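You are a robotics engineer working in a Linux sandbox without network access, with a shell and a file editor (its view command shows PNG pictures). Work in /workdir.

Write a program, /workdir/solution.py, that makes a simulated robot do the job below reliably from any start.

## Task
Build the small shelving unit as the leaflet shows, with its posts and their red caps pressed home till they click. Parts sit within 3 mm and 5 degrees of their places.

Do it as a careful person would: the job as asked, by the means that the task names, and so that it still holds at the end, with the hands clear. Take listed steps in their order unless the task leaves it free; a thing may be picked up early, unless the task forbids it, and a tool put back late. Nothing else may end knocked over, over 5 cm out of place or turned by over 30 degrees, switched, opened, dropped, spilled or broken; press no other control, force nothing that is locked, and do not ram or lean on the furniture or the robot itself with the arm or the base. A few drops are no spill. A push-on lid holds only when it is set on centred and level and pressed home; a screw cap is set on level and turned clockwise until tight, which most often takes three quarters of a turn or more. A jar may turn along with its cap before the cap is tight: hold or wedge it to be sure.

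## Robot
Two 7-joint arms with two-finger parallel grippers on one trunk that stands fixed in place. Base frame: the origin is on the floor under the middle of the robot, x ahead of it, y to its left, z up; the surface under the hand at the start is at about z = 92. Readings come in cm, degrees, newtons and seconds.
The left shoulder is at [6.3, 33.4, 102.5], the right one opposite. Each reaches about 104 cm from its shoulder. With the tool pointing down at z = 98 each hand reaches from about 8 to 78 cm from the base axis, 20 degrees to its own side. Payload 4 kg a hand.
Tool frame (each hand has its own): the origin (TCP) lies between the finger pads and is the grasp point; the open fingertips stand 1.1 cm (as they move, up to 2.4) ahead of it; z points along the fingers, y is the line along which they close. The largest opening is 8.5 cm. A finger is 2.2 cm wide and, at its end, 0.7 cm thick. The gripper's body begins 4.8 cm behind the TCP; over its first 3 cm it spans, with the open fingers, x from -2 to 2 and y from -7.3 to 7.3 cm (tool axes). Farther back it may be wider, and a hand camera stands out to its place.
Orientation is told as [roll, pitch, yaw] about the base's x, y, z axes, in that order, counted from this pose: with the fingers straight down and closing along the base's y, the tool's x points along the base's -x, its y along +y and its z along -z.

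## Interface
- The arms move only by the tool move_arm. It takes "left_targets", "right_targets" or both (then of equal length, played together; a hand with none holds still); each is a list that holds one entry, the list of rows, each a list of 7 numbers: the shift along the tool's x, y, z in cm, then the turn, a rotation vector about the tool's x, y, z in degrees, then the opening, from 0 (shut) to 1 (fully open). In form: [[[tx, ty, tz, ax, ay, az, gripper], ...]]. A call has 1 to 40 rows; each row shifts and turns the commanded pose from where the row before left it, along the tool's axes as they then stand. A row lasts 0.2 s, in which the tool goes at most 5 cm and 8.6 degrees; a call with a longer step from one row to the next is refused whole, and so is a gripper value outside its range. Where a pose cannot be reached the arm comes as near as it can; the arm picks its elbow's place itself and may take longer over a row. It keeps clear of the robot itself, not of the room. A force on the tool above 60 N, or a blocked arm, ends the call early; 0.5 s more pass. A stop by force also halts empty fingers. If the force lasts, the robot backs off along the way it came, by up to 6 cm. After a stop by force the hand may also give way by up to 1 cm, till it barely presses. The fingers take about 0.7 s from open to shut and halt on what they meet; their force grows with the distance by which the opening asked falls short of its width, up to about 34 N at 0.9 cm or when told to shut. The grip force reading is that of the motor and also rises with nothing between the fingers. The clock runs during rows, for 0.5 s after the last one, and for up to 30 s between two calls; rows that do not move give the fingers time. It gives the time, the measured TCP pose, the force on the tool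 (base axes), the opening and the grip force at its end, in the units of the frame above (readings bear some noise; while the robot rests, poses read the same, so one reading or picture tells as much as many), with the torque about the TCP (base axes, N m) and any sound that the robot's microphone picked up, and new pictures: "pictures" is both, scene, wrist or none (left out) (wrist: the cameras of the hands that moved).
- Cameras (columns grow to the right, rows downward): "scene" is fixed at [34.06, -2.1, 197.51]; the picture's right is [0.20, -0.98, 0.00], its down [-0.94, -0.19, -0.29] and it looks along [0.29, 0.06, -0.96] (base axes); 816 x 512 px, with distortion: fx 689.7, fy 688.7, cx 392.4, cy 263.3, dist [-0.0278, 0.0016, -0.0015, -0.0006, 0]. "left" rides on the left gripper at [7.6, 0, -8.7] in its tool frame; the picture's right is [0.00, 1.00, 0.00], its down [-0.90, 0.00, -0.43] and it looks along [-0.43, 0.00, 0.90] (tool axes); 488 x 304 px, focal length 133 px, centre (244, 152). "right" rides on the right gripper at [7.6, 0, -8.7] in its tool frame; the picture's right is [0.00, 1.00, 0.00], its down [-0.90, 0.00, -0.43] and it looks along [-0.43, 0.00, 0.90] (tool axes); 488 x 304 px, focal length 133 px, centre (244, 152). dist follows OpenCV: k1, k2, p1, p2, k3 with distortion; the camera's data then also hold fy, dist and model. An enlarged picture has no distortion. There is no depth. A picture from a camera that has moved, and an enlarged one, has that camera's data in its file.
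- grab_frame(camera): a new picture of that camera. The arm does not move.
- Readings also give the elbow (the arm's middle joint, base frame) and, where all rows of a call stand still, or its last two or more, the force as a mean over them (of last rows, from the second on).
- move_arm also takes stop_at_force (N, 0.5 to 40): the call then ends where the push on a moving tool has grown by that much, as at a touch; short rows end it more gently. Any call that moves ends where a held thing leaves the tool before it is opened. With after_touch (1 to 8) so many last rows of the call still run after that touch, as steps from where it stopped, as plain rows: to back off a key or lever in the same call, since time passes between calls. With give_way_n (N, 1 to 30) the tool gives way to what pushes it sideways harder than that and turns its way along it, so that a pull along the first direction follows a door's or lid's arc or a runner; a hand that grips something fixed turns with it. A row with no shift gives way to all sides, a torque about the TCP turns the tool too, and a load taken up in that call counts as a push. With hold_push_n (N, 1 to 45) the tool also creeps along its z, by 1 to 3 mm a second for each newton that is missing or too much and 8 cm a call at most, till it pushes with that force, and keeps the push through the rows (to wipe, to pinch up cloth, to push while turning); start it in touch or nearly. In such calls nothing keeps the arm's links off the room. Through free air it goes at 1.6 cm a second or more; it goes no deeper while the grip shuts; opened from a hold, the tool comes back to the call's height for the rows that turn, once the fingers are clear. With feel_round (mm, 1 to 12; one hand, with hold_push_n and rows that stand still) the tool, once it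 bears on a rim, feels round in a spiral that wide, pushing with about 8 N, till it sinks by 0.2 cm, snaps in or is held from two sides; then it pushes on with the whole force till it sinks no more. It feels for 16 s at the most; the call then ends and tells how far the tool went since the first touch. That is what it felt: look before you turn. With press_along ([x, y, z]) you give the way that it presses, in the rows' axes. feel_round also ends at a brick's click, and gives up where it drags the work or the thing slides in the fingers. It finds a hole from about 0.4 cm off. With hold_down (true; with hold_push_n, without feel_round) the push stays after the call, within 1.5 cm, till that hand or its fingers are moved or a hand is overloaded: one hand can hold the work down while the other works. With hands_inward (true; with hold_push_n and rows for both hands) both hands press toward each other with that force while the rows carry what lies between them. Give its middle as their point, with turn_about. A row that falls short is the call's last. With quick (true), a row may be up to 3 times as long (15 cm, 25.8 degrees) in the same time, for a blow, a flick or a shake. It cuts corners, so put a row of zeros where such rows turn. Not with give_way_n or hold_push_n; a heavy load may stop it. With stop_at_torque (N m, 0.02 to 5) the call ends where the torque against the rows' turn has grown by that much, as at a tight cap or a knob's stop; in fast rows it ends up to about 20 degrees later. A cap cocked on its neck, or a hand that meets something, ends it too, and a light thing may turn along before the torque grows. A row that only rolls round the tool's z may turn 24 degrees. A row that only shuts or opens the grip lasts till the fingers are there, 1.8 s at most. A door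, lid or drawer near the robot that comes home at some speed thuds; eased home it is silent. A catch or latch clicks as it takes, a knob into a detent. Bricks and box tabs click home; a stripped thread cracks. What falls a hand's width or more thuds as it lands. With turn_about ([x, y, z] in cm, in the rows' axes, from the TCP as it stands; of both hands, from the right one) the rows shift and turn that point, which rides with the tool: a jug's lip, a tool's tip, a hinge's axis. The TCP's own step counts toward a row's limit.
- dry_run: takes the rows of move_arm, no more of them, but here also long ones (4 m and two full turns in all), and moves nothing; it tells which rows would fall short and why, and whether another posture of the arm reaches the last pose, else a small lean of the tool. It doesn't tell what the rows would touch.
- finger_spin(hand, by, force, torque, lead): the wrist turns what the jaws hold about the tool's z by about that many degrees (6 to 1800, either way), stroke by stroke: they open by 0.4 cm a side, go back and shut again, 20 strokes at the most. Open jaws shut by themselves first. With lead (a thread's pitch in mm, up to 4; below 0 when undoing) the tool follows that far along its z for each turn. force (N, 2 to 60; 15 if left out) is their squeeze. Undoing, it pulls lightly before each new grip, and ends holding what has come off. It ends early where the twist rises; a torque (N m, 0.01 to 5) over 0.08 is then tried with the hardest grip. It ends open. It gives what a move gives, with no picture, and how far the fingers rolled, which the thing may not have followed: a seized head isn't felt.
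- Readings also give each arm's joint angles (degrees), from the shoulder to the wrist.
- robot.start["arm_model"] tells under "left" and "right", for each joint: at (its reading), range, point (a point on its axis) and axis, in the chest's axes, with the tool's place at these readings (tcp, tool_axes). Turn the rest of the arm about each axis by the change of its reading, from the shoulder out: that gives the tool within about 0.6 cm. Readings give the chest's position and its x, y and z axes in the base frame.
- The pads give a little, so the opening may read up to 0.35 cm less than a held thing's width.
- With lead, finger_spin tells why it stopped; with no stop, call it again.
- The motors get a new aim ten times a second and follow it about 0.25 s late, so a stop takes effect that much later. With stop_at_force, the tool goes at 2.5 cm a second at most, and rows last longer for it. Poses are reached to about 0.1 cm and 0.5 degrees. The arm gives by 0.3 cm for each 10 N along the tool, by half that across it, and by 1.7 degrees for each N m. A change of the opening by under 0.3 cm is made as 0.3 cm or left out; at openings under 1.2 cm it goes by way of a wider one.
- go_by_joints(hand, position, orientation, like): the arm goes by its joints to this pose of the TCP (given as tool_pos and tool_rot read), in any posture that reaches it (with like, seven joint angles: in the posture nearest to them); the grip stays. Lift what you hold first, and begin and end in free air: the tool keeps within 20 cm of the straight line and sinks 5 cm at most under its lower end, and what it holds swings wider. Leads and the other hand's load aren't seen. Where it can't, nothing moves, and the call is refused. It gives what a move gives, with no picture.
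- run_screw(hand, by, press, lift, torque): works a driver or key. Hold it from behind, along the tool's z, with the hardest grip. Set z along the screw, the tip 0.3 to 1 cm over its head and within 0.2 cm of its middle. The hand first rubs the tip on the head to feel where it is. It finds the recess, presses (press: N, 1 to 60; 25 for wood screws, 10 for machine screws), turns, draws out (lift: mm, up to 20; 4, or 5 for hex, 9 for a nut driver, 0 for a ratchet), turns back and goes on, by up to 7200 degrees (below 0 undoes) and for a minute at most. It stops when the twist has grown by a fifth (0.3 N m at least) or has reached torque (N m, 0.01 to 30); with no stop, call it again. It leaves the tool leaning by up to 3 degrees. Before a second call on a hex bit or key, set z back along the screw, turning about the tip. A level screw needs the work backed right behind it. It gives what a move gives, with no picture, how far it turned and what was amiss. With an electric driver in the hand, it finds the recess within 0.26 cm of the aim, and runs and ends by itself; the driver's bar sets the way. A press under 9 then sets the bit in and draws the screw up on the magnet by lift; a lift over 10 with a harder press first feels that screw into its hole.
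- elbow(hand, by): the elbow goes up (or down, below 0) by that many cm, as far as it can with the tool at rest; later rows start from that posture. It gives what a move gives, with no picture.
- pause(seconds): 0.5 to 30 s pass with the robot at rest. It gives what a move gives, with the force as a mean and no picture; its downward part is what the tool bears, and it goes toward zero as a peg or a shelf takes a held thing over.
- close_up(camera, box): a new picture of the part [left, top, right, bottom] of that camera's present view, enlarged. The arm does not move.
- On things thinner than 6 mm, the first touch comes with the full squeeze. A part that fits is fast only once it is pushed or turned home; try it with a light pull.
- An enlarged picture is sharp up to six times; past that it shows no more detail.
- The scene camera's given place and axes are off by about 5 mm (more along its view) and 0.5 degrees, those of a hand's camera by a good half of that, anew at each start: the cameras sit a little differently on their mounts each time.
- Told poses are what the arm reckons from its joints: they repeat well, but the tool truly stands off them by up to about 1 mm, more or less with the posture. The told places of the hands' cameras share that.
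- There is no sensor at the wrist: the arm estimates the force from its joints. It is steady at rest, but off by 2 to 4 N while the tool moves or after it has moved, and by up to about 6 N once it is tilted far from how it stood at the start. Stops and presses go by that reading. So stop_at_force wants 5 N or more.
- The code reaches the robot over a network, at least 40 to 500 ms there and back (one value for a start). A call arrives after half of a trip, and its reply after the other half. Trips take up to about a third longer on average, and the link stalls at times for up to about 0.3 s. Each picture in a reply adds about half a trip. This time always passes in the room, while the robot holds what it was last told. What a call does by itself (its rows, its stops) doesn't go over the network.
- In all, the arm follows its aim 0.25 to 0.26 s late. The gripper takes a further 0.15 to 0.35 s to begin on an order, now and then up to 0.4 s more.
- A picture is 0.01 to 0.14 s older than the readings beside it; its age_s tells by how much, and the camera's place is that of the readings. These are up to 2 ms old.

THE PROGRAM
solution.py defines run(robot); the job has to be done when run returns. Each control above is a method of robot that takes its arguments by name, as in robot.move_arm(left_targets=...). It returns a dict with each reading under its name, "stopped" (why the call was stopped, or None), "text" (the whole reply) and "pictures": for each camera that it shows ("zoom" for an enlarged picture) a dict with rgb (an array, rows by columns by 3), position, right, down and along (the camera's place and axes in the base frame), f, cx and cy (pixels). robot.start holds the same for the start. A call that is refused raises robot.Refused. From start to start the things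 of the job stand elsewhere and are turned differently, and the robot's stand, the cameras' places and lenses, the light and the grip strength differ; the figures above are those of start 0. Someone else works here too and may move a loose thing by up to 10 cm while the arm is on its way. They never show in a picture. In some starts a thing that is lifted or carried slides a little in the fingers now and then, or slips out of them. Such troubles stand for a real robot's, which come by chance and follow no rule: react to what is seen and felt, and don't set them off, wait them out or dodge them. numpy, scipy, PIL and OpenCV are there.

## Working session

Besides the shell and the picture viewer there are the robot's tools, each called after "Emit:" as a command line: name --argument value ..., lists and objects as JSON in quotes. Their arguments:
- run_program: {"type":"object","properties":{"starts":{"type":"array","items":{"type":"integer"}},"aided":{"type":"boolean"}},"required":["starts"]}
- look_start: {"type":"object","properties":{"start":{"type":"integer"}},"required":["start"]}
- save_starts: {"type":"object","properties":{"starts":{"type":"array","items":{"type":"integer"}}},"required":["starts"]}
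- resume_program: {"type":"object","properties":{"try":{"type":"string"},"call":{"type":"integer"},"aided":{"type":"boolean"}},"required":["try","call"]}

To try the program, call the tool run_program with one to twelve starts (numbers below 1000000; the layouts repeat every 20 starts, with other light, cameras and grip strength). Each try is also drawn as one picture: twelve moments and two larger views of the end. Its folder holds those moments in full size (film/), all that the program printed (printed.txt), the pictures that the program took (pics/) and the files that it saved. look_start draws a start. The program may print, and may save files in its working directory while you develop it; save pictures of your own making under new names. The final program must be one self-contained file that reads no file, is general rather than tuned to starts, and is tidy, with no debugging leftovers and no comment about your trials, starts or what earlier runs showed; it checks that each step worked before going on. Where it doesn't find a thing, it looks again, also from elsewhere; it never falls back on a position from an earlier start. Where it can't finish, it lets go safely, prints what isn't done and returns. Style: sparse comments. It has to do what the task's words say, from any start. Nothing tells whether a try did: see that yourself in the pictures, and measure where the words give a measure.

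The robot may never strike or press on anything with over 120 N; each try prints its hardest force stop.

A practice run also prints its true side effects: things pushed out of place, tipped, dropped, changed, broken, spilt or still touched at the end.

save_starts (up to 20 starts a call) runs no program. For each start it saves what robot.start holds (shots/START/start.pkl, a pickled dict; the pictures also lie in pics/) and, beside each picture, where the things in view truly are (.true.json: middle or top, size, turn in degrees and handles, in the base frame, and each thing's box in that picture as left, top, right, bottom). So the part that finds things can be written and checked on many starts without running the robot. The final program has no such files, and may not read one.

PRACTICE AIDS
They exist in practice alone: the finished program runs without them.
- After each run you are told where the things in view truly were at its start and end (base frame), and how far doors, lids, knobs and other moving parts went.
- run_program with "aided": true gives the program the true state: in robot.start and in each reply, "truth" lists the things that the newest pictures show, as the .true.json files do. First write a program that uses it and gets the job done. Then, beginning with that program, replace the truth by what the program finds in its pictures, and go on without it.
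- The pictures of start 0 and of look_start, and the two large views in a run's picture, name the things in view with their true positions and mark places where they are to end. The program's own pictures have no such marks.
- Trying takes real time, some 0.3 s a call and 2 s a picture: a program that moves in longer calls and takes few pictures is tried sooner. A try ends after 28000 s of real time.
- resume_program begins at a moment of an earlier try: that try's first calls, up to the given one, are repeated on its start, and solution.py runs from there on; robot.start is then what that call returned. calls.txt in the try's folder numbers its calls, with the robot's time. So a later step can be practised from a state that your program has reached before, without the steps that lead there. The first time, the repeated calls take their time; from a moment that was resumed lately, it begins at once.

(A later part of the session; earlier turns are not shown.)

```bash
cd /workdir/dev && cat c_vision.py d_scene.py
```

```text
def ramp(x, low, high):
    return np.clip((x - low) / (high - low), 0, 1)


def above_most(x):
    return ramp(x - np.percentile(x, 85), 0, 0.07)


FEATURES = {
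    "yellow": lambda r, g, b: ramp((g - b) / (g + 12), 0.42, 0.76),
    "blue": lambda r, g, b: ramp((b - r) / (b + 12), 0.1, 0.55),
    "red": lambda r, g, b: ramp((r - g) / (r + 12), 0.28, 0.6),
    "brown": lambda r, g, b: above_most((r - g) / (r + 12)),
    "wood": lambda r, g, b: ramp((r - b) / (r + 12), 0.18, 0.4),
    "white": lambda r, g, b: ramp(b / (r + 12), 0.6, 0.85) * ramp(b, 60, 130),
    "gaudy": lambda *rgb: np.log(2 * np.max(rgb, 0) - np.min(rgb, 0) + 10),
    "dark": lambda r, g, b: -np.log(r + g + 30),
    "any": lambda r, g, b: np.log(np.dstack([r, g, b]) + 15),
}
FEATURES["paired"] = FEATURES["any"]
COLOURS = {"short spacer": "yellow", "long spacer": "blue", "cap": "red"}


def strokes(start, end, count):
    """Cuts the way between two batches of values into so many strokes of five values each."""
    share = ((np.arange(count)[:, None] + np.linspace(0.1, 0.9, 5)) / count)[..., None]
    return start[:, None, None] * (1 - share) + end[:, None, None] * share


def curve(start, end, count):
    """Strokes between two places given as (radius, angle, height)."""
    ends = [np.stack(np.broadcast_arrays(*place), -1) for place in (start, end)]
    radius, angle, height = np.moveaxis(strokes(*ends, count), -1, 0)
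    return np.stack([radius * np.cos(angle), radius * np.sin(angle), height], -1)


def rim(eye, radius, length, depth=0.0):
    """A circle in that end of a cylinder which faces the eye, if one does."""
    above = eye[:, 2] > length / 2
    height = np.where(above, length - depth, depth)
    radius = radius * (np.abs(eye[:, 2] - length / 2) - length / 2 > 0.2 * np.hypot(eye[:, 0], eye[:, 1]))
    return curve((radius, 0, height), (radius, np.where(above, 2, -2) * np.pi, height), 4)


def tangents(eye, radius):
    facing = np.arctan2(eye[:, 1], eye[:, 0])
    half = np.arccos(radius / np.maximum(np.hypot(eye[:, 0], eye[:, 1]), radius))
    return facing + half, facing - half


def flanks(eye, radius, low, high, count, taper=0.0):
    """The straight edges of a cylinder, in pairs: the right ones, then the left ones."""
    right, left = tangents(eye, radius)
    return np.concatenate([curve((radius, right, low), (radius - taper, right, high), count),
                           curve((radius - taper, left, high), (radius, left, low), count)[:, ::-1]], 1)


def ends(eye, radius, length, top=(0, 0), bottom=(0, 0)):
    """The curved edges of a cylinder whose ends may be bevelled by (radius, length)."""
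    right, left = tangents(eye, radius)
    arcs = []
    for (inward, along), z, sign, start, end in ((top, length, 1, right, left), (bottom, 0, -1, left, right)):
        flat = along * np.hypot(eye[:, 0], eye[:, 1]) > inward * np.abs(eye[:, 2] - z)
        r, height, beyond = radius - inward * flat, z - sign * along * ~flat, sign * (eye[:, 2] - z) > 0
        arcs.append(curve((r, start, height), (r, end + sign * 2 * np.pi * beyond, height), 3))
    return np.concatenate(arcs, 1)


def tube(eye, radius, length, count, bevel=(0, 0)):
    lines = [flanks(eye, radius, 0, length - bevel[1], count), ends(eye, radius, length, bevel)]
    if any(bevel):
        lines.insert(0, flanks(eye, radius, length - bevel[1], length, 1, bevel[0]))
    return np.concatenate(lines, 1)


def slab(eye, size, count, margin=0.0):
    """Silhouette of a flat box, seen from above."""
    corners = np.sign(CORNERS) * size / 2
    lines = []
    for a, b in zip(corners, np.roll(corners, -1, 0)):
        way = unit(b - a)
        level = np.outer((eye - a) @ np.cross(way, UP) < 0, UP * size[2])
        lines.append(strokes(a + way * margin + level, b - way * margin + level, count))
    return np.concatenate(lines, 1)


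def within(frame, eye, lines):
    return apply(frame, lines(apply(np.linalg.inv(frame), eye)))


def outline(kind, eye, close=False):
    """(feature, strokes) that eyes at these places in a part's frame see; the feature lies to their left."""
    if kind in ROUND:
        radius, length = ROUND[kind]
        if kind == "post":
            return [("paired", flanks(eye, radius, POST_BEVEL[1], length - POST_BEVEL[1], 6)),
                    ("any", ends(eye, radius, length, POST_BEVEL, POST_BEVEL)),
                    ("any", rim(eye, radius - POST_BEVEL[0], length))]
        if kind == "post top":
            return [("any", tube(eye, radius, length, 1, POST_BEVEL)[:, :-3]), ("any", rim(eye, radius - POST_BEVEL[0], length))]
        if kind == "post shaft":
            return [("any", flanks(eye, radius, 0, length, 1))]
        if kind == "holder":
            return [("brown", tube(eye, radius, length, 1))]
        if kind == "cap":
            return [("red", tube(eye, radius, length, 1, CAP_BEVEL)), ("dark", rim(eye, BORE * (eye[:, 2] < 0), length, CHAMFER))]
        lines = [(COLOURS[kind], tube(eye, radius, length, 2)), ("dark", rim(eye, BORE, length, CHAMFER))]
        if close:
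            # The glossy sides lose their colour when they are seen at a slant.
            lines += [("any", flanks(eye, radius, 0, length / 2, 1)), ("any", ends(eye, radius, length)),
                      ("any", rim(eye, radius, length))]
        return lines
    if kind == "leaflet":
        return [("white", within(LEAFLET_SHEET, eye, lambda e: slab(e, LEAFLET, 4)))]
    if kind == "socket":
        return [("dark", rim(eye, BORE, SOCKET_TOP, CHAMFER))]
    if kind == "base":
        return [("dark", slab(eye, PLATE, 3))] + [("dark", rim(eye, BORE, SOCKET_TOP, CHAMFER) + c) for c in CORNERS]
    lines = [("dark", slab(eye, 2 * CORNERS[0] + 2 * RAIL_RADIUS, 2, 2.0))]
    for a, b in zip(CORNERS, np.roll(CORNERS, -1, 0)):
        way, length = unit(b - a), np.linalg.norm(b - a)
        rail = pose(a + UP * (SHELF_HEIGHT - RAIL_RADIUS), np.array([UP, np.cross(way, UP), way]).T)
        lines += [("dark", within(rail, eye, lambda e: flanks(e, RAIL_RADIUS, 1.5, length - 1.5, 2))),
                  ("dark", tube(eye - a, SLEEVE_RADIUS, SHELF_HEIGHT, 1) + a),
                  ("any", rim(eye, BORE, SHELF_HEIGHT, CHAMFER) + a)]
    return lines


class View:
    """One picture of a hand's camera."""

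    def __init__(self, picture, arm, distance, masked=True):
        self.arm, self.scale = arm, picture["f"] / distance
        self.rgb = picture["rgb"].astype(np.float32)
        axes = np.array([picture["right"], picture["down"], picture["along"]]).T
        self.told = pose(picture["position"], Rotation.from_matrix(axes).as_matrix())
        self.f, self.centre = picture["f"], np.float32([picture["cx"], picture["cy"]]) - 0.5
        self.earlier = None
        self.hidden = np.zeros(self.rgb.shape[:2], np.uint8)
        self.hide([apply(arm.frame, piece) for piece in hand_pieces(arm.width)[:9] if masked])

    def hide(self, pieces):
        self.maps, self.hidden = {}, self.hidden.copy()
        for piece in pieces:
            cv2.fillConvexPoly(self.hidden, cv2.convexHull(self.project(piece).clip(-9999, 9999).astype(np.int32)), 1)

    def without(self, parts):
        view = copy.copy(self)
        view.hide([part.points() for part in parts])
        return view

    @property
    def frame(self):
        return nudged(self.told, self.arm.mount)

    def pixels(self, local):
        return local[..., :2] / np.maximum(local[..., 2:], 1e-3) * self.f + self.centre

    def project(self, points):
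        return self.pixels(apply(np.linalg.inv(self.frame), points))

    def covers(self, kind, frames):
        points = Part(kind, np.eye(4)).core() @ frames[:, :3, :3].transpose(0, 2, 1) + frames[:, None, :3, 3]
        return np.any(np.all(np.abs(self.project(points) / PICTURE - 0.5) < 0.5, 2), 1) | (kind == "socket")

    def sample(self, feature, blur, pixels):
        if (feature, blur) not in self.maps:
            image = cv2.GaussianBlur(FEATURES[feature](*cv2.split(self.rgb)), (0, 0), blur)
            image[self.hidden > 0] = np.nan
            self.maps[feature, blur] = image
        flat = pixels.reshape(len(pixels), -1, 2).clip(-9, 9999)
        values = cv2.remap(self.maps[feature, blur], flat, None, cv2.INTER_LINEAR, borderValue=(np.nan,) * 4)
        return values.reshape(*pixels.shape[:-1], -1)

    def at(self, feature, points):
        """The feature where each of the points is seen; NaN for those out of sight."""
        return self.sample(feature, 1.0, self.project(points).astype(np.float32))[..., 0]

    def match(self, kind, frames, blur):
        """For each pose: the mean contrast along the part's outline, and the share of it that is in sight."""
        local = np.linalg.inv(self.frame) @ frames
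        eye = -np.einsum("nji,nj->ni", local[:, :3, :3], local[:, :3, 3])
        blur = 2 ** (np.round(2 * np.log2(max(0.7, blur * self.scale))) / 2)
        scores, seen, weights = [], [], []
        for feature, lines in outline(kind, eye, self.scale > 20):
            points = lines.reshape(len(lines), -1, 3) @ local[:, :3, :3].transpose(0, 2, 1) + local[:, None, :3, 3]
            points = points.reshape(lines.shape).astype(np.float32)
            pixels = self.pixels(points)
            way = np.gradient(pixels, axis=2)
            length = np.linalg.norm(way, axis=-1, keepdims=True) + 1e-6
            left = way[..., ::-1] * np.float32([1, -1]) / length * float(1.2 * blur + 0.4)
            step = self.sample(feature, blur, pixels + left) - self.sample(feature, blur, pixels - left)
            seen.append(np.isfinite(step[..., 0]).mean(2))
            step = np.nan_to_num(step).mean(2)
            step = step[..., 0] if step.shape[-1] == 1 else np.sqrt(np.mean(step ** 2, -1))
            if feature == "paired":
                step = np.tile(np.sqrt(np.prod(np.split(step, 2, 1), 0)), 2)
            scores.append(step / (np.abs(step) + 0.25))
            weights.append(np.clip(length.sum((2, 3)) * points[:, :, 2, 2] / self.f, 1e-6, 1.5))
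        return [np.average(np.hstack(values), 1, np.hstack(weights)) for values in (scores, seen)]


def rate(kind, views, frames, blur):
    """How well each pose explains the views, from about 0 to 0.7."""
    sums = np.zeros((2, len(frames)))
    for view in views:
        inside = np.flatnonzero(view.covers(kind, frames))
        for batch in np.array_split(inside, len(inside) // 2000 + 1) if len(inside) else ():
            sums[:, batch] += view.match(kind, frames[batch], blur)
    return mean_score(*sums, len(views))


def novelty(kind, views, frames, blur):
    """The rating, less that for what was already to be seen there in earlier pictures."""
    scores = rate(kind, views, frames, blur)
    best = np.argsort(-scores)[:3000]
    earlier = rate(kind, [view.earlier for view in views if view.earlier], frames[best], blur)
    out = np.full(len(frames), -1.0)
    out[best] = scores[best] - 0.7 * np.maximum(0, earlier)
    return out


def post_ends(view, frames):
    """For each pose of a post: how clearly its top shows, with a shaft below it and none above."""
    top = frames @ pose(UP * (ROUND["post"][1] - ROUND["post top"][1]))
    return sum(weight * rate(kind, [view], top @ pose(UP * z), 0.02)
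               for kind, z, weight in (("post top", 0, 1), ("post shaft", -1.2, 0.5), ("post shaft", 1.05, -0.5)))


def mean_score(total, seen, count):
    return total / np.maximum(seen + 0.1, min(0.4 * count, 1.3))


def middles(kind, frames):
    return frames[:, :3, 3] + frames[:, :3, 2] * Part(kind, frames[0]).height / 2


def refine(part, views, spread, finest=0.04, effort=70, stiffness=0.002, riders=()):
    """The best pose near the part's, and its score; spread holds shifts and turns about its own middle.

    Riders are other parts that move with it.
    """
    spread = np.array([*spread[:3], *np.radians(spread[3:])])
    free = np.flatnonzero(spread)
    middle = pose(UP * part.height / 2)
    sights = [(view, other.kind, np.linalg.inv(part.frame) @ other.frame) for view in views for other in (part, *riders)
              if view.covers(other.kind, other.frame[None])[0]]
    if not sights:
        return part, 0.0

    def frames(samples):
        six = np.zeros((len(samples), 6))
        six[:, free] = samples * spread[free]
        moves = np.tile(np.eye(4), (len(six), 1, 1))
        moves[:, :3, :3], moves[:, :3, 3] = Rotation.from_rotvec(six[:, 3:]).as_matrix(), six[:, :3]
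        return part.frame @ middle @ moves @ np.linalg.inv(middle)

    def weigh(batch, blur):
        return np.sum([view.match(kind, batch @ place, blur) for view, kind, place in sights], 0)

    random = np.random.default_rng(0)
    best, cover = np.zeros(len(free)), np.eye(len(free))
    for blur in np.geomspace(max(0.4 * np.median(spread[:3]), finest), finest, 8 + 2 * len(free)):
        samples = np.vstack([best, random.multivariate_normal(best, cover, effort * len(free))])
        total, seen = weigh(frames(samples), blur)
        score = total / (seen.mean() + 0.1) - stiffness * np.sum(samples ** 2, 1)
        elite = samples[np.argsort(-score)[:len(samples) // 8]]
        cover = 0.3 * cover + (elite - best).T @ (elite - best) / len(elite)
        best = elite.mean(0)
    frame = frames(best[None])
    return Part(part.kind, frame[0]), mean_score(*weigh(frame, finest), len(views))[0]


def search(kind, views, frames, blur, spread, count, rating=rate):
    """The best few poses among the frames, refined, with their scores; no two are in the same place."""
    scores, places, found = rating(kind, views, frames, blur), middles(kind, frames), []
    for _ in range(count if len(frames) else 0):
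        best = np.argmax(scores)
        part = refine(Part(kind, frames[best]), views, spread, 0.08, 30)[0]
        found.append((part, rating(kind, views, part.frame[None], 0.08)[0]))
        for place in (places[best], part.middle):
            scores[np.linalg.norm(places - place, axis=1) < max(3.5 * blur, part.height / 3)] = -1
    return sorted(found, key=lambda pair: -pair[1])


def calibrate(base, views, arms):
    """Finds the base, the board's height and how each camera sits on its mount from the sockets in all views."""
    marks = []
    for view, corner in itertools.product(views, CORNERS):
        socket, score = refine(Part("socket", base.frame @ pose(corner)), [view], (0.35, 0.35, 0, 0, 0, 0))
        if score > 0.3:
            mouth = UP * (SOCKET_TOP - CHAMFER)
            marks.append((view, corner + mouth, view.project(socket.foot + mouth)))

    def misses(x):
        frame = nudged(base.frame, [*x[:3], 0, 0, x[3]])
        for arm, mount in zip(arms, x[4:].reshape(-1, 6)):
            arm.mount = mount
        off = [(view.project(apply(frame, point)) - pixel) / view.f / 0.002 for view, point, pixel in marks]
        return np.concatenate(off + [arm.mount / np.repeat([0.25, 0.005], 3) for arm in arms])

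    fit = optimize.least_squares(misses, np.zeros(4 + 6 * len(arms)), loss="soft_l1", f_scale=2.0, x_scale="jac")
    good = np.sum(np.abs(misses(fit.x)[:2 * len(marks)]).reshape(-1, 2).max(1) < 4)
    return Part("base", nudged(base.frame, [*fit.x[:3], 0, 0, fit.x[3]])), good


KIT = {"shelf": 2, "long spacer": 4, "short spacer": 4, "cap": 4, "post": 4}
STANDS = {"post": "holder", "short spacer": "peg", "long spacer": "peg"}
SURE = {"base": 0.4, "stack": 0.2, "leaflet": 0.2, "shelf": 0.32, "holder": 0.24, "post": 0.22,
        "short spacer": 0.3, "long spacer": 0.3, "cap": 0.3}
SURE_NEARBY = {"shelf": 0.33, "post": 0.38, "short spacer": 0.36, "long spacer": 0.36, "cap": 0.42}
CLUTTER = (7.0, 24.0)


def table_top(level):
    return Solid(pose([58, 2.5, level - 10]), (66, 135, 10))


def spots(floor, step, rise=0.0, margin=0.0):
    """Points all over the top of a flat solid."""
    x, y, z = floor.size
    return apply(floor.frame, box_points((margin - x / 2, margin - y / 2, z + rise), (x / 2 - margin, y / 2 - margin, z + rise), step))


def yaws(start, stop, step, first=np.eye(3)):
    return [turn("z", angle) @ first for angle in np.arange(start, stop, step)]


def looseness(part, shift):
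    """A spread of so much along each of the part's axes, with turns that move its ends about as far."""
    if part.kind == "shelf":
        return np.array([1, 1, 1, 7, 5, 4]) * shift
    angle = np.degrees(1 / (part.height / 2 + 1.5))
    return np.array([1, 1, 1, angle, angle, 0]) * shift


class Scene:
    """What is known to be on the table."""

    def __init__(self):
        self.board = self.base = None
        self.fixed, self.loose, self.built, self.clutter = [], [], [], []

    @property
    def level(self):
        return self.base.foot[2]

    @property
    def parts(self):
        return [self.base] + self.fixed + self.loose + self.built

    def solids(self, without=()):
        if self.base is None:
            return [Solid(pose([60, 0, TABLE_Z - 10]), (300, 300, 10)), Solid(pose([80, 0, TABLE_Z]), (70, 300, 21.5))]
        table = Solid(pose([60, 0, self.level - BOARD_THICKNESS - 10]), (300, 300, 10))
        return [table, self.board, *self.clutter] + [solid for part in self.parts if part not in without for solid in part.solids()]

    def floors(self):
        plates = [part.solids()[0] for part in self.parts if part.kind in ("base", "shelf") and part.upright]
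        return [table_top(self.level - BOARD_THICKNESS), self.board] + plates

    def find_base(self, views):
        frames = poses(spots(table_top(TABLE_Z), 2.5, 1.0), yaws(0, 180, 12))
        base, score = search("base", views, frames, 1.2, (1.2, 1.2, 0.8, 0, 0, 5), 3)[0]
        if score < SURE["base"]:
            return False
        self.set_base(base, views)
        frames = poses(spots(self.board, 2.5), yaws(-60, 61, 10))
        leaflet, score = search("leaflet", views, frames, 1.5, (1.5, 1.5, 0, 0, 0, 5), 2)[0]
        self.fixed = [leaflet] if score > SURE["leaflet"] else []
        return True

    def set_base(self, base, views):
        """Also outlines the board, as the patch of wood at the level of the base."""
        self.base = base
        x, y = np.meshgrid(np.arange(20, 105, 0.25), np.arange(-65, 75, 0.25))
        points = np.dstack([x, y, np.full_like(x, self.level)])
        wood = np.fmin.reduce([view.at("wood", points) for view in views]) > 0.5
        labels = ndimage.label(ndimage.binary_opening(wood, iterations=2))[0]
        patch = labels == np.argmax(np.bincount(labels.ravel(), labels.ravel() > 0))
        middle, size, angle = cv2.minAreaRect(points[patch][:, :2].astype(np.float32))
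        self.board = Solid(pose([*middle, self.level - 3], turn("z", angle)), (size[0] + 0.25, size[1] + 0.25, 3))
        for part in self.fixed + self.loose:
            part.frame[2, 3] = self.level

    def find_clutter(self, views):
        """Fences off other things on the table: they are where no view shows its dull top."""
        cells = spots(self.floors()[0], 5.0)
        cells = cells[self.board.distance(cells) > 5]
        patches = cells[:, None] + box_points((-2.5, -2.5, 0), (2.5, 2.5, 0), 0.5)
        gaudy = np.fmin.reduce([view.at("gaudy", patches) for view in views])
        taken = np.mean(gaudy > np.nanmedian(gaudy) + 0.72, 1) > 0.07
        self.clutter = [Solid(pose(cell), CLUTTER) for cell in cells[taken]]

    def sight_stack(self, views, play):
        """Where the base with all that is built on it is seen, by how much that differs, and the score."""
        riders = [part for part in self.built if part.kind == "post"] + self.built[4:][-4:]
        seen, score = refine(self.base, views, (play, play, 0, 0, 0, 4 * play), 0.06, 30, riders=riders)
        return seen, seen.offset(self.base), score

    def move_stack(self, base):
        for part in self.built:
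            part.frame = base.frame @ np.linalg.inv(self.base.frame) @ part.frame
        self.base = base

    def is_free(self, kind, frames):
        """Whether a part could be in these poses; it may be on a stand or threaded on a post."""
        core = Part(kind, np.eye(4)).core() @ frames[:, :3, :3].transpose(0, 2, 1) + frames[:, None, :3, 3]
        mates = ("holder",) if kind == "post" else ("peg", "post")
        return clearance(core, self.solids([part for part in self.fixed + self.built if part.kind in mates]), 1.0) > 0.2

    def missing(self, kind):
        return KIT[kind] - sum(part.kind == kind for part in self.loose + self.built)

    def is_new(self, part):
        return all(part.offset(other) > 1.2 for other in self.loose + self.built if other.kind == part.kind)

    def standing(self, kind, views):
        """Places where parts of the kind seem to stand on the board, with their scores."""
        if kind == "shelf":
            frames, blur, spread = poses(spots(self.board, 2.5), yaws(0, 180, 12)), 1.0, (1.2, 1.2, 0.5, 0, 0, 5)
        else:
            frames, blur, spread = poses(spots(self.board, 1.0)), 0.5, (0.5, 0.5, 0, 0, 0, 0)
        frames = frames[self.is_free(kind, frames)]
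        found = search("holder" if kind == "post" else kind, views, frames, blur, spread, self.missing(kind) + 3)
        if kind == "post":
            found = [refine(Part(kind, holder.frame), views, (0.2, 0.2, 0, 0, 0, 0), 0.08)
                     for holder, score in found if score > SURE["holder"]]
        for part, _ in found:
            part.frame[2, 3] = self.level
        return [(part, score) for part, score in found if score > SURE[kind]]

    def find_kit(self, views):
        for kind in filter(self.missing, KIT):
            for part, _ in self.standing(kind, views):
                if self.missing(kind) and self.is_free(kind, part.frame[None])[0]:
                    self.loose.append(part)
        return not any(map(self.missing, KIT))

    def add_stands(self):
        self.fixed += [Part(STANDS[part.kind], part.frame.copy()) for part in self.loose if part.kind in STANDS]

    def forget_gone(self, views):
        for part in list(self.loose):
            seen = sum(view.covers(part.kind, part.frame[None])[0] for view in views)
            if seen > 1 and refine(part, views, looseness(part, 0.15), 0.08, 20)[1] < SURE[part.kind]:
                self.loose.remove(part)

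    def fallen_poses(self, kind, views):
        """Poses on any floor in which a coloured part would be where its colour is seen."""
        radius, length = ROUND[kind]
        frames = []
        for floor in self.floors():
            for rise, rotations in ((length / 2, [np.eye(3)]), (radius, yaws(0, 180, 15, LYING))):
                points = spots(floor, 0.8, rise)
                colour = np.fmax.reduce([view.at(COLOURS[kind], points[None])[0] for view in views])
                frames.append(poses(points[colour > 0.5], rotations) @ pose(-UP * length / 2))
        return np.vstack(frames)

    def fallen_posts(self, views):
        """Bars in single pictures, each with its ends at all heights along their lines of sight."""
        radius, length = ROUND["post"]
        table = table_top(self.level + radius)
        lattice = box_points((0, -75, -75), (0, 75, 75), (1, 0.6, 3.0))
        flat = np.vstack([pose(table.frame[:3, 3] + UP * 10, rotation) @ poses(lattice) for rotation in yaws(0, 180, 3.6, LYING)])
        flat = flat[table.distance(middles("post", flat) - UP) < 0]
        rises = box_points((-1.2, -1.2, -2), (17, 17, 2), (0.6, 0.6, 2))
        rises = rises[rises[:, :2].min(1) < 7]
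        frames = []
        for view in views:
            eye = view.frame[:3, 3]
            for bar, _ in search("post", [view], flat, 0.25, (0, 0.3, 2, 1.5, 0, 0), 3, novelty):
                ends = apply(bar.frame, [UP * 0, UP * length])
                ends = ends + (eye - ends) * rises[:, :2, None] / (eye[2] - table.top)
                axes = unit(ends[:, 1] - ends[:, 0])
                feet = ends.mean(1) + axes * (rises[:, 2:] - length / 2)
                frames.append(poses(feet))
                frames[-1][:, :3, :3] = along(axes)
        return np.vstack(frames)

    def fallen_shelves(self, seat):
        """Poses caught on the posts, and for each place and heading the pose that sinks lowest."""
        tilts = [turn("xy", angles) for angles in itertools.product((-24, -12, 0, 12, 24), repeat=2)]
        frames = [seat.frame @ poses(box_points((-4, -4, 0), (4, 4, 16), 2.0), [a @ b for a in yaws(-12, 13, 12) for b in tilts])]
        grid = box_points((0, -90, 0), (120, 90, 0), 0.5).reshape(241, -1, 3)
        relief = np.max([solid.top * (solid.distance(grid + UP * (solid.top - 0.1)) < 0.3)
                         for solid in self.solids() if solid.frame[2, 2] > 0.99], 0)
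        places = spots(self.floors()[0], 2.5) * (1, 1, 0)
        tilts = np.array([turn("xy", angles) for angles in itertools.product((0, 7, -7, 16, -16, 30, -30, 50, -50), (0, 5, -5, 12, -12, 25, -25))])
        for spin in yaws(0, 180, 12):
            undersides = box_points(-CORNERS[0], CORNERS[0], 2.0) @ (spin @ tilts).transpose(0, 2, 1)
            cells = ((places[:, None, None, :2] + undersides[..., :2] - grid[0, 0, :2]) * 2 + 0.5).astype(int)
            heights = np.max(relief[cells[..., 0], cells[..., 1]] - undersides[..., 2], 2)
            frames.append(poses(places + np.outer(heights.min(1), UP)))
            frames[-1][:, :3, :3] = spin @ tilts[heights.argmin(1)]
        return np.vstack(frames)

    def guesses(self, kind, views, seat):
        """Where a missing part may be, likeliest first; the slower searches run only when they are asked for."""
        views = [view.without([part for part in self.loose + self.built if part.kind == kind != "shelf"]) for view in views]
        if kind == seat.kind and rate(kind, views, seat.frame[None], 0.2)[0] > 0.7 * SURE[kind]:
            yield seat
        yield from (part for part, _ in self.standing(kind, views))
        if kind == "shelf":
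            frames, blur = self.fallen_shelves(seat), 1.0
        else:
            frames, blur = (self.fallen_posts(views), 0.25) if kind == "post" else (self.fallen_poses(kind, views), 0.4)
        frames = frames[self.is_free(kind, frames)]
        found = search(kind, views, frames, blur, looseness(Part(kind, np.eye(4)), blur), self.missing(kind) + 2, novelty)
        yield from (part for part, score in found if score > 0.4 * SURE[kind])

    def identify(self, part, views):
        """The pose near the given one that fits the views best, and its score."""
        spread = looseness(part, 0.4) * (1, 1, 3 if part.kind == "post" else 1, 1, 1, 1)
        seen, score = refine(part, views, spread, effort=30)
        if part.kind == "cap":
            # It looks much the same whichever way it lies, but for its bore.
            fits = [refine(Part.around("cap", seen.middle, axis), views, (0.15, 0.15, 0.15, swivel, 0, 0), effort=30)
                    for axis, swivel in [(UP, 0), (-UP, 0)] + [(spin[0], 15) for spin in yaws(0, 360, 40)]]
            bores = rate("socket", views, np.array([cap.frame @ end_for_end(SOCKET_TOP) for cap, _ in fits]), 0.04)
            seen, score = fits[np.argmax(0.3 * bores + [score for _, score in fits])]
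        return self.settle(seen), score

    def settle(self, part):
        """Puts the part exactly on the floor that it seems to lie or stand on."""
        x, y, z = part.middle
        tops = [floor.top for floor in self.floors() if floor.top < z and floor.distance(np.array([x, y, floor.top - 0.1])) < 0]
        top = max(tops, default=self.level - BOARD_THICKNESS)
        if part.kind == "shelf":
            heading = np.degrees(np.arctan2(part.frame[1, 0], part.frame[0, 0]))
            rests = [Part("shelf", pose([x, y, top], turn("z", heading)))]
        else:
            axis = part.axis if part.kind == "cap" else part.axis * np.copysign(1, part.axis[2])
            part = Part.around(part.kind, part.middle, axis)
            rests = [Part.around(part.kind, np.array([x, y, top + ROUND[part.kind][0]]), unit(axis * (1, 1, 0) + 1e-9)),
                     Part.around(part.kind, np.array([x, y, top + part.height / 2]), np.copysign(UP, axis[2]))]
        return next((rest for rest in rests if rest.offset(part) < 0.4), part)

    def clearings(self, kind):
        """Free places where a part can be laid down, the roomiest first."""
        radius, table = ROUND[kind][0], spots(self.floors()[0], 1.5, 0, 12)
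        points = np.vstack([spots(self.board, 1.5, 0, 3.5), table[self.board.distance(table) > 11]]) + UP * radius
        body = Part.around(kind, 0 * UP, np.array([0, 1.0, 0])).core()
        space = points[:, None] + np.vstack([body, ring(3, 8, 6), ring(4, 16, 6)])
        merit = clearance(space, self.solids()[2:], 6.0) - 0.05 * np.linalg.norm(points[:, :2] - (50, 0), axis=1)
        for _ in range(4):
            best = points[np.argmax(merit)]
            merit[np.linalg.norm(points - best, axis=1) < 10] = -99
            yield from (Part(kind, Part.around(kind, best, axis).frame, True) for axis in np.array([[0, 1.0, 0], [0, -1, 0]]))
```

```bash
cd /workdir/dev && cat z_log.py y_drop.py fake.py plan0.py ed.py; cat /tmp/t50.py
```

```text
import pickle as _pickle, time as _time, traceback as _tb
np.set_printoptions(precision=2, suppress=True, linewidth=200)
_out = open('moves.txt', 'w'); _print = print
def note(*a):
    _print(*a, file=_out, flush=True)
def print(*a):
    note(*a); _print(*a)
class _Logger:
    def __init__(self, robot):
        self._r = robot; self.start = robot.start; self.Refused = robot.Refused; self.log = []; self.n = 0; self.tag=''; self.last=robot.start; self.events=[]
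    def __getattr__(self, name):
        f = getattr(self._r, name)
        def call(**kw):
            self.n += 1
            try:
                o = f(**kw)
            except self._r.Refused as e:
                note('  #%d REFUSED' % self.n, name, str(e)[:200]); raise
            if 'time' in o: self.last = {k: v for k, v in o.items() if k not in ('pictures', 'text')}
            if name in ('move_arm', 'go_by_joints', 'pause'):
                s = kw.get('hand') or ('left' if 'left_targets' in kw else 'right')
                extra = [l[:90].replace('stopped in row','STOP').replace(' hand): the','') for l in o['text'].split('\n') if not l.startswith(('left_', 'right_', 'chest', 'time', 'left joints', 'right joints'))]
                opts = {k: v for k, v in kw.items() if k in ('stop_at_force', 'hold_push_n', 'give_way_n', 'feel_round')}
                note('  #%d %.0fs %s %s' % (self.n, o['time'], name[:2], s[0]), o[s + '_tool_pos'], o[s + '_tool_rot'], 'F', o[s + '_contact_force'], 'w', o[s + '_grip_width'], o[s + '_gripper_force'],
                      ('dq %.0f' % np.abs(np.array(kw['like']) - o[s + '_joint angles']).max()) if 'like' in kw else '', opts or '', extra or '')
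            for cam, p in (o.get('pictures') or {}).items():
                if o.get('truth') and _B: _truth[:] = o['truth']
                self.log.append(dict(n=self.n, tag=self.tag, camera=kw.get('camera', cam), pic=p, state=self.last, truth=o.get('truth')))
            return o
        return call
_B = []; _truth = []; _stocks = []
def _R(): return _B[0].arms[0].robot
_NAMES = {"post": "steel post", "cap": "post cap", "shelf": "basket shelf", "short spacer": "short spacer", "long spacer": "long spacer"}
def _err(part):
    T = [t for t in _truth if t['name'] == _NAMES[part.kind]]
    if not T: return ''
    t = min(T, key=lambda t: np.linalg.norm(t['centre'] - part.middle))
    return 'ERR %s tilt %s/%.0f' % ((part.middle - t['centre']).round(2), t['tilt'], angle_between(part.axis, UP))
def _p(part): return '%s %s ax %s' % (part.kind, part.middle.round(2), part.axis.round(2))
def _wrap(cls, name, before=None, after=None):
    f = getattr(cls, name)
    def g(self, *a, **k):
        if before: before(self, *a, **k)
        out = f(self, *a, **k)
        if after: after(out, self, *a, **k)
        return out
    setattr(cls, name, g)
def _snap(what, **k):
    S = _B[0].scene
    _R().events.append(dict(what=what, n=_R().n, scene=_pickle.dumps(dict(base=S.base.frame, board=(S.board.frame, S.board.size), **{n: [(p.kind, p.frame) for p in getattr(S, n)] for n in ('fixed', 'loose', 'built')})), **k))
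_wrap(Builder, '__init__', after=lambda o, s, r: _B.append(s))
_refine = refine
def refine(part, views, spread, *a, **k):
    seen, score = _refine(part, views, spread, *a, **k)
    if not a and 'effort' not in k and part.kind in _NAMES: note('refine', 'in hand' if _B[0].active.load is not None else '', _p(seen), 'moved', (seen.middle - part.middle).round(2), 'turned %.1f score %.2f' % (angle_between(seen.axis, part.axis), score), _err(seen))
    return seen, score
def _stock0(self, seat):
    _stocks.append(seat)
    if _time.process_time() > 1100 or sum(s is seat for s in _stocks) > 3: raise Trouble('dev limit')
    _R().grab_frame(camera='scene'); _snap('stock', kind=seat.kind, seat=seat.frame)
    print('TRUTH', [(t['centre'], t['tilt'], t['yaw']) for t in _truth if t['name'] == _NAMES[seat.kind] and (t['tilt'] > 3 or seat.kind == 'shelf')])
_wrap(Builder, 'take_stock', _stock0, lambda o, s, seat: print('FOUND', [(p.middle.round(1).tolist(), round(angle_between(p.axis, UP))) for p in s.scene.loose if p.kind == seat.kind and (not p.upright or seat.kind == 'shelf')], 'missing', s.scene.missing(seat.kind), 'cpu %.0f' % _time.process_time()))
_wrap(Scene, 'find_clutter', after=lambda o, s, v: note('clutter', len(s.clutter)))
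def _fill0(self, seat): note('=== FILL', seat.kind, seat.foot.round(2)); _R().tag = seat.kind
_wrap(Builder, 'fill', _fill0)
_wrap(Builder, 'examine', lambda s, g: (note('examine', _p(g), _err(g)), _snap('examine', kind=g.kind, frame=g.frame)))
_wrap(Scene, 'identify', after=lambda o, s, p, v: note('identify', _p(o[0]), 'score %.2f' % o[1], len(v), 'views', _err(o[0])))
_wrap(Scene, 'sight_stack', after=lambda o, s, v, play: note('sight_stack', o[0].foot.round(2), 'shift %.2f score %.2f' % o[1:], len(v), 'views'))
_wrap(Scene, 'move_stack', lambda s, b: print('MOVE STACK', s.base.foot.round(2), b.foot.round(2), '%.2f' % b.offset(s.base)))
_wrap(Builder, 'lower', after=lambda o, s, arm, t, m: (note if o else print)('lower', arm.load.kind, o, (arm.held().foot - t[:3, 3]).round(2)))
_wrap(Builder, 'measure_load', after=lambda o, s, arm: note('load slid', (arm.hold.tool @ arm.load.frame)[:3, 3].round(2)))
_wrap(Builder, 'grasp', lambda s, arm, part, hold: (note if part.upright else print)('grasp', arm.side, _p(part), 'hold', hold.tool[:3, 3].round(2), hold.tool[:3, 2].round(2), _err(part)))
_wrap(Builder, 'put_down', lambda s, arm, spot: print('put_down', _p(spot)))
_wrap(Builder, 'press_home', after=lambda o, s, part: print('press_home', _p(part), 'clicked', not s.awaits_click(part)))
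_wrap(Builder, 'place', after=lambda o, s, arm, seat: (print if s.awaits_click(seat) else note)('placed', seat.kind, 'clicked', not s.awaits_click(seat)))
_rate = rate
def rate(kind, views, frames, blur):
    out = _rate(kind, views, frames, blur)
    if blur == 0.15: note('rate', kind, '%.2f' % out.max())
    return out
for _n in ('build', 'finish'):
    def _mk(f):
        def g(self):
            try: return f(self)
            except Exception: print(_tb.format_exc()[-900:]); raise
        return g
    setattr(Builder, _n, _mk(getattr(Builder, _n)))
_run = run
def run(robot):
    r = _Logger(robot); t = _time.process_time()
    try:
        _run(r)
    finally:
        print('cpu', round(_time.process_time() - t), 'pictures', len(r.log), 'calls', r.n)
        _pickle.dump(dict(start=robot.start, log=r.log, events=r.events, mounts={a.side: a.mount for a in _B[0].arms}, base=_B[0].scene.base.frame), open('log.pkl', 'wb'))


_DROP = dict(KINDS)
_rng = []; _due = [None]; _seen = [None]; _cpu = [0]; _dropped = Counter()
def _rand():
    if not _rng: _rng.append(np.random.default_rng(int(_R().start['pictures']['scene']['rgb'].astype(np.int64).sum()) + SEED))
    return _rng[0]
_read = Arm.read
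def _rd(self, reply):
    _cpu[0] = _time.process_time(); _read(self, reply)
Arm.read = _rd
def _left(arm):
    if arm.load is None or not _B: return None
    now = _R().last['time'] + _time.process_time() - _cpu[0]
    if arm.source is not _seen[0]:
        _seen[0] = arm.source; tag = len(_B[0].scene.built)
        go = _dropped[tag] < REPEAT and arm.source.upright and _rand().random() < _DROP.get(arm.load.kind, 0)
        _due[0] = now + _rand().uniform(1, 9) if go else None
        _dropped[tag] += bool(go)
    return None if _due[0] is None else _due[0] - now
_line, _swing = Arm.line, Arm.swing
def _drop(self, way, k):
    _due[0] = None; kind = self.load.kind; print('DROP', _p(self.held())); self.load = None
    self.opening = (self.width + 1.2) / FULL_OPENING
    _line(self, way[min(k + 5, len(way) - 1)], 1.5)
    self.robot.pause(seconds=1)
    raise Astray(f'the {kind} was dropped')
def _l(self, goal, step=3.0, **o):
    t = _left(self); way = between(self.aim, goal, min(step, 1.5), 4.0); T = 0.2 * len(between(self.aim, goal, step, 7.0)) + 0.5
    if t is None or t > T or o: return _line(self, goal, step, **o)
    k = int(max(t, 0) / T * len(way))
    if k: _line(self, way[k - 1], step)
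    _drop(self, way, k)
def _s(self, goal, q):
    t = _left(self); T = 2.6
    if t is None or t > T: return _swing(self, goal, q)
    way = between(self.frame, goal, 1.5, 4.0); k = int(max(t, 0) / T * len(way))
    if k: _swing(self, way[k - 1], self.q + (q - self.q) * k / len(way))
    _drop(self, way, k)
Arm.line, Arm.swing = _l, _s
_wrap(Builder, 'measure_load', lambda s, arm: _due.__setitem__(0, None))
_seats = Builder.seats
Builder.seats = lambda self: _seats(self)[:LAST]
"""kinematic stand-in for the robot with stubbed vision: exercises the planner and the flow"""
import pickle, sys, time, numpy as np
from scipy.spatial.transform import Rotation
for f in ('a_geom','b_motion','c_vision','d_scene','e_build'): exec(compile(open(f'/workdir/dev/{f}.py').read(),f,'exec'))
np.set_printoptions(precision=1,suppress=True,linewidth=200)
YS=(-11,-17.2,-23.4,-29.6)
def stock(S):
    S.base=Part('base',pose([62,8,93.2],turn('z',90))); S.board=Solid(pose([72.9,7.8,90.2]),(49,84.7,3))
    S.fixed=[Part('leaflet',pose([76.8,7.9,93.2]))]
    S.loose=[Part(k,pose([x,y,93.2])) for k,x in (("post",73.5),("long spacer",66.5),("short spacer",59.5),("cap",53)) for y in YS]+[Part('shelf',pose([63,y,93.2])) for y in (28.1,43.1)]
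    return True
def _clutter(S,v): S.clutter=[Solid(pose([x,y,92]),CLUTTER) for x,y in [[25.0, -60.0], [30.0, -60.0], [30.0, 55.0], [30.0, 60.0], [34.0, 50.0], [34.0, 55.0], [34.0, 60.0], [34.0, 65.0], [39.0, -60.0], [39.0, -55.0], [39.0, 55.0], [39.0, 60.0], [44.0, -60.0],[44,-55],[30,-55],[62,-60]]]
Scene.find_clutter=_clutter
Scene.find_base=lambda S,v: stock(S); Scene.find_kit=lambda S,v: True; Scene.set_base=lambda S,b,v: None
def calibrate(base,views,arms): return base,40
def refine(part,*a,**k): return part,0.65
def rate(kind,views,frames,blur): return np.full(len(frames),0.5*(kind!='post top'))
class FV: told=np.eye(4)
Arm.view=lambda *a,**k: FV()
class Fake:
    class Refused(Exception): pass
    def __init__(s,start=6):
        s.start=pickle.load(open(f'/workdir/shots/{start}/start.pkl','rb')); s.st={k:v for k,v in s.start.items() if k!='pictures'}; s.st['text']=''
        s.ch={n:Chain(s.start,n) for n in('left','right')}; s.n=0; s.swings=0; s.width=0; s.snap=True
    def set(s,n,F,q):
        s.n+=1; s.st[n+'_tool_pos']=np.round(F[:3,3],2).tolist(); s.st[n+'_tool_rot']=np.round(Rotation.from_matrix(F[:3,:3]@DOWN_TOOL).as_euler('xyz',degrees=True),2).tolist(); s.st[n+'_joint angles']=q.tolist()
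    def move_arm(s,**kw):
        n='left' if 'left_targets' in kw else 'right'
        F=pose(s.st[n+'_tool_pos'],turn('xyz',s.st[n+'_tool_rot'])@DOWN_TOOL); q=np.array([s.st[n+'_joint angles']])
        for r in kw[n+'_targets'][0]:
            F=nudged(F,np.r_[r[:3],np.radians(r[3:6])]); q,_=s.ch[n].solve(q,F,3)
        if 'stop_at_force' in kw and getattr(s,'B').active.load is not None and len(kw[n+'_targets'][0])<40: F=shifted(F,UP*1.2)
        s.st['text']='heard snap' if 'hold_push_n' in kw and (s.snap or s.B.active.load is None) else ''
        s.st[n+'_grip_width']=(r[6]*8.5 or s.width); s.set(n,F,q[0]); return dict(s.st)
    def go_by_joints(s,hand,position,orientation,like):
        s.swings+=1; s.st['text']=''; s.set(hand,pose(position,turn('xyz',orientation)@DOWN_TOOL),np.array(like)); return dict(s.st)
def setup(start=6,verbose=True):
    R=Fake(start); B=R.B=Builder(R); t=time.time(); B.prepare()
    if verbose: print('prepare',R.n,round(time.time()-t))
    _t=Builder.travel
    def travel(self,arm,plans):
        n=R.swings; m=R.n; p=_t(self,arm,plans); z=p.path[-1][:3,2]
        if verbose: print('   ',arm.side[0],'legs',R.swings-n,'lifts',R.n-m-R.swings+n,'cost %.1f'%p.cost,'at',p.path[-1][:3,3],'head %.0f'%np.degrees(np.arctan2(z[1],z[0])),'tops',[round(f[2,3]-p.path[-1][2,3],1).item() for f in p.path[:2]],end=';')
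        return p
    Builder.travel=travel
    _g=Builder.grasp
    def grasp(self,arm,part,hold): R.width=hold.width; _g(self,arm,part,hold); 
    Builder.grasp=grasp
    return R,B
if __name__=='__main__':
    R,B=setup(int(sys.argv[1]) if len(sys.argv)>1 else 6); R.snap=len(sys.argv)<3
    for seat in B.seats():
        t=time.time(); print(seat.kind[:5],end=''); B.fill(seat); print(' %.1fs'%(time.time()-t))
    B.finish(); print(R.n)
import sys; args=sys.argv[1:]; sys.argv=sys.argv[:1]; __name__='x'
exec(open('/workdir/dev/fake.py').read())
sys.path.insert(0,'/workdir/dev'); from show import load
src=open('/workdir/dev/tv.py').read(); exec(src[src.index('def restore'):])
R,B=setup(6,False); S=B.scene
import os
def events(run):
    f=f'/tmp/ev_{run}.pkl'
    if not os.path.exists(f): pickle.dump(load(run)['events'],open(f,'wb'))
    return pickle.load(open(f,'rb'))
def cases(run):
    for ev in events(run):
        if ev['what']=='stock': seat=Part(ev['kind'],ev['seat']); continue
        restore(S,ev); part=S.settle(Part(ev['kind'],ev['frame'])); S.loose.append(part); yield part,seat
def head(f): return round(np.degrees(np.arctan2(f[1,2],f[0,2])))
def sub(f,a,b,n=1):
    s=open('/workdir/dev/'+f).read(); assert s.count(a)>=1,(f,a); open('/workdir/dev/'+f,'w').write(s.replace(a,b) if n==0 else s.replace(a,b,n))
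def cut(f,a,b,new):
    s=open('/workdir/dev/'+f).read(); i=s.index(a); j=s.index(b,i); open('/workdir/dev/'+f,'w').write(s[:i]+new+s[j:])
e='e_build.py'
exec(open('/workdir/dev/plan0.py').read())
def show(p,picking):
    for i,h in enumerate(holds('shelf')):
        sh=B.shafts(p,h,picking); o=[]
        for path,c in zip(*sh):
            o.append((path[-1][:3,3].round().tolist(),head(path[-1]),round(c,1).item(),[round(min([q.cost for q in B.plans(a,([path],[0]))],default=99),1) for a in B.arms]))
        print('  ',picking,i,str(o).replace('np.float64',''))
for run in('019_start52','019_start55'):
    for part,seat in cases(run):
        if part.kind!='shelf': continue
        print(run,part.middle,part.axis); show(part,True); show(B.seated(seat),False)
```

```bash
cd /tmp && export OMP_NUM_THREADS=1 OPENBLAS_NUM_THREADS=1 && timeout 500 python /tmp/t50.py 2>&1 | tail -40; cat /workdir/dev/tv.py /workdir/dev/tv2.py /workdir/dev/show.py; ls /workdir /workdir/tries 2>/dev/null | head -100
```

```text
019_start52 [65.4 22.6 98.3] [0.1 0.7 0.7]
   True 0 []
   True 1 [([64.0, 20.0, 103.0], -116, 4.4, [99, 99])]
   False 0 [([67.0, 9.0, 104.0], 90, 3.4, [99, 99]), ([57.0, 7.0, 104.0], -90, 3.4, [(7.4), 99])]
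   False 1 [([67.0, 7.0, 104.0], -90, 3.4, [99, 99]), ([57.0, 9.0, 104.0], 90, 3.4, [99, 99])]
019_start52 [65.3 23.4 96.3] [0.  0.3 1. ]
   True 0 [([64.0, 29.0, 97.0], -142, 0.0, [99, 99])]
   True 1 [([67.0, 29.0, 97.0], -50, 0.0, [(0.1), 99])]
   False 0 [([67.0, 9.0, 113.0], 90, 0.0, [99, 99]), ([57.0, 7.0, 113.0], -90, 0.0, [(5.9), 99])]
   False 1 [([67.0, 7.0, 113.0], -90, 0.0, [99, 99]), ([57.0, 9.0, 113.0], 90, 0.0, [99, 99])]
019_start52 [65.3 23.4 96.2] [0.  0.3 1. ]
   True 0 [([64.0, 29.0, 97.0], -142, 0.0, [99, 99])]
   True 1 [([67.0, 29.0, 97.0], -50, 0.0, [(0.1), 99])]
   False 0 [([67.0, 9.0, 113.0], 90, 0.0, [99, 99]), ([57.0, 7.0, 113.0], -90, 0.0, [(5.9), 99])]
   False 1 [([67.0, 7.0, 113.0], -90, 0.0, [99, 99]), ([57.0, 9.0, 113.0], 90, 0.0, [99, 99])]
019_start52 [65.3 23.4 96.3] [0.  0.3 1. ]
   True 0 [([64.0, 29.0, 97.0], -142, 0.0, [99, 99])]
   True 1 [([67.0, 29.0, 97.0], -50, 0.0, [(0.1), 99])]
   False 0 [([67.0, 9.0, 113.0], 90, 0.0, [99, 99]), ([57.0, 7.0, 113.0], -90, 0.0, [(5.9), 99])]
   False 1 [([67.0, 7.0, 113.0], -90, 0.0, [99, 99]), ([57.0, 9.0, 113.0], 90, 0.0, [99, 99])]
019_start55 [63.2 26.5 94.3] [ 0. -0.  1.]
   True 0 [([64.0, 21.0, 96.0], -2, 7.3, [(0.0), 99]), ([62.0, 32.0, 96.0], 178, 0.0, [(11.7), 99])]
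   True 1 [([65.0, 31.0, 96.0], -2, 0.0, [(0.0), 99])]
   False 0 [([67.0, 9.0, 104.0], 90, 3.4, [99, 99]), ([57.0, 7.0, 104.0], -90, 3.4, [(7.4), 99])]
   False 1 [([67.0, 7.0, 104.0], -90, 3.4, [99, 99]), ([57.0, 9.0, 104.0], 90, 3.4, [99, 99])]
019_start55 [63.2 26.6 94.3] [ 0. -0.  1.]
   True 0 [([62.0, 32.0, 96.0], 178, 0.0, [(11.7), 99])]
   True 1 [([65.0, 32.0, 96.0], -2, 0.0, [(0.0), 99])]
   False 0 [([67.0, 9.0, 104.0], 90, 3.4, [99, 99]), ([57.0, 7.0, 104.0], -90, 3.4, [(7.4), 99])]
   False 1 [([67.0, 7.0, 104.0], -90, 3.4, [99, 99]), ([57.0, 9.0, 104.0], 90, 3.4, [99, 99])]
"""offline helpers: exec the modules and wrap logged pictures"""
import sys, pickle, time
sys.path.insert(0,'/workdir/dev')
for f in ('a_geom','b_motion','c_vision','d_scene','e_build'): exec(compile(open(f'/workdir/dev/{f}.py').read(),f,'exec'))
from show import load, grid, label
np.set_printoptions(precision=2,suppress=True,linewidth=200)
class FA:
    def __init__(s,side): s.side=side; s.mount=np.zeros(6)
def mkview(e,arms,masked=True,dist=None):
    a=arms[e['camera']]; st=e['state']; sd=a.side
    a.frame=pose(st[sd+'_tool_pos'],turn('xyz',st[sd+'_tool_rot'])@DOWN_TOOL); a.width=st[sd+'_grip_width']
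    v=View(e['pic'],a,dist or {'survey':35,'calib':22,'lost':35,'top':30,'hover':15,'at':12,'near':12}.get(e['tag'].split()[-1],20),masked); v.tool=a.frame; v.e=e; return v
def draw(v,parts,scale=1,gamma=0.7,mask=True):
    im=(255*(v.rgb/255)**gamma).astype(np.uint8)
    if mask: im[v.hidden>0]=im[v.hidden>0]*0.7+np.array([60,0,60])
    im=cv2.resize(im,None,fx=scale,fy=scale,interpolation=cv2.INTER_CUBIC)
    for p in parts:
        eye=apply(np.linalg.inv(p.frame),v.frame[:3,3])[None]
        for f,l in outline(p.kind,eye):
            for s in l[0]:
                q=(v.project(apply(p.frame,s))+0.5)*scale-0.5
                if np.abs(q).max()<5000: cv2.polylines(im,[(q*16).astype(np.int32)],False,(0,255,0) if f!='dark' else (255,0,255),1,cv2.LINE_AA,4)
    return im
note=print
def restore(S,ev):
    d=pickle.loads(ev['scene']); S.base=Part('base',d['base']); S.board=Solid(*d['board'])
    for n in('fixed','loose','built'): setattr(S,n,[Part(*p) for p in d[n]])
    return S
import sys; sys.path.insert(0,'/workdir/dev')
from tv import *
def getviews(D,arms,n0,n1,first):
    V=[mkview(x,arms,dist=35) for x in D['log'] if n0<x['n']<=n1 and x['camera']!='scene']
    for v in V:
        for f in first:
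            if np.linalg.norm(v.told-f.told)<2: v.earlier=f
    return V
def prep(run):
    D=load(run); arms={s:FA(s) for s in('left','right')}
    for s in arms: arms[s].mount=D['mounts'][s]
    first=[mkview(x,arms,dist=35) for x in D['log'][:10]]
    return D,arms,first
if __name__=='__main__':
    D,arms,first=prep('018_start51'); ev=[e for e in D['events'] if e['what']=='examine'][-1]
    S=restore(Scene(),ev); S.find_clutter(first); print([c.frame[:2,3].round().tolist() for c in S.clutter])
    V=[mkview(x,arms,dist=26) for x in D['log'] if ev['n']<x['n']<ev['n']+6]; t=time.time()
    p,s=S.identify(Part('cap',ev['frame']),V); print(p.middle,p.axis,s,time.time()-t)
    D,arms,first=prep('018_start50'); E=D['events']; k=[i for i,e in enumerate(E) if e['what']=='stock']
    print([(E[i]['n'],E[i+1]['n']) for i in k])
    ev=E[k[4]]; S=restore(Scene(),ev); S.find_clutter(first); print(len(S.clutter))
    V=getviews(D,arms,ev['n'],ev['n']+60,first)[:10]; del D
    seat=Part('shelf',S.base.frame@ev['seat']); t=time.time(); F=S.fallen_shelves(seat); print(len(F),time.time()-t)
    for g in S.guesses('shelf',V,seat): print(g.middle,g.axis,np.degrees(np.arctan2(g.frame[1,0],g.frame[0,0])).round(),rate('shelf',V,g.frame[None],0.08),time.time()-t)
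import pickle, sys, numpy as np, cv2
def load(run):
    return pickle.load(open(f'/workdir/runs/{run}/log.pkl','rb'))
def grid(ims, cols=3, size=(488,304), out='/workdir/pics/m.png'):
    ims=[cv2.resize(i,size,interpolation=cv2.INTER_AREA if i.shape[1]>size[0] else cv2.INTER_CUBIC) for i in ims]
    while len(ims)%cols: ims.append(ims[0]*0)
    cv2.imwrite(out,np.vstack([np.hstack(ims[i:i+cols]) for i in range(0,len(ims),cols)])[...,::-1])
def label(im,t):
    im=np.ascontiguousarray(im).copy(); cv2.putText(im,t,(4,14),0,0.5,(0,255,0)); return im
if __name__=='__main__':
    L=load(sys.argv[1])['log']
    ns=[int(a) for a in sys.argv[2:]]
    if not ns: print([(e['n'],e['tag']) for e in L])
    else: grid([label(e['pic']['rgb'],f"{e['n']} {e['tag']}") for e in L if e['n'] in ns])
/workdir:
dev
dev_bak_0300
pics
runs
shots
solution.py
start0
```

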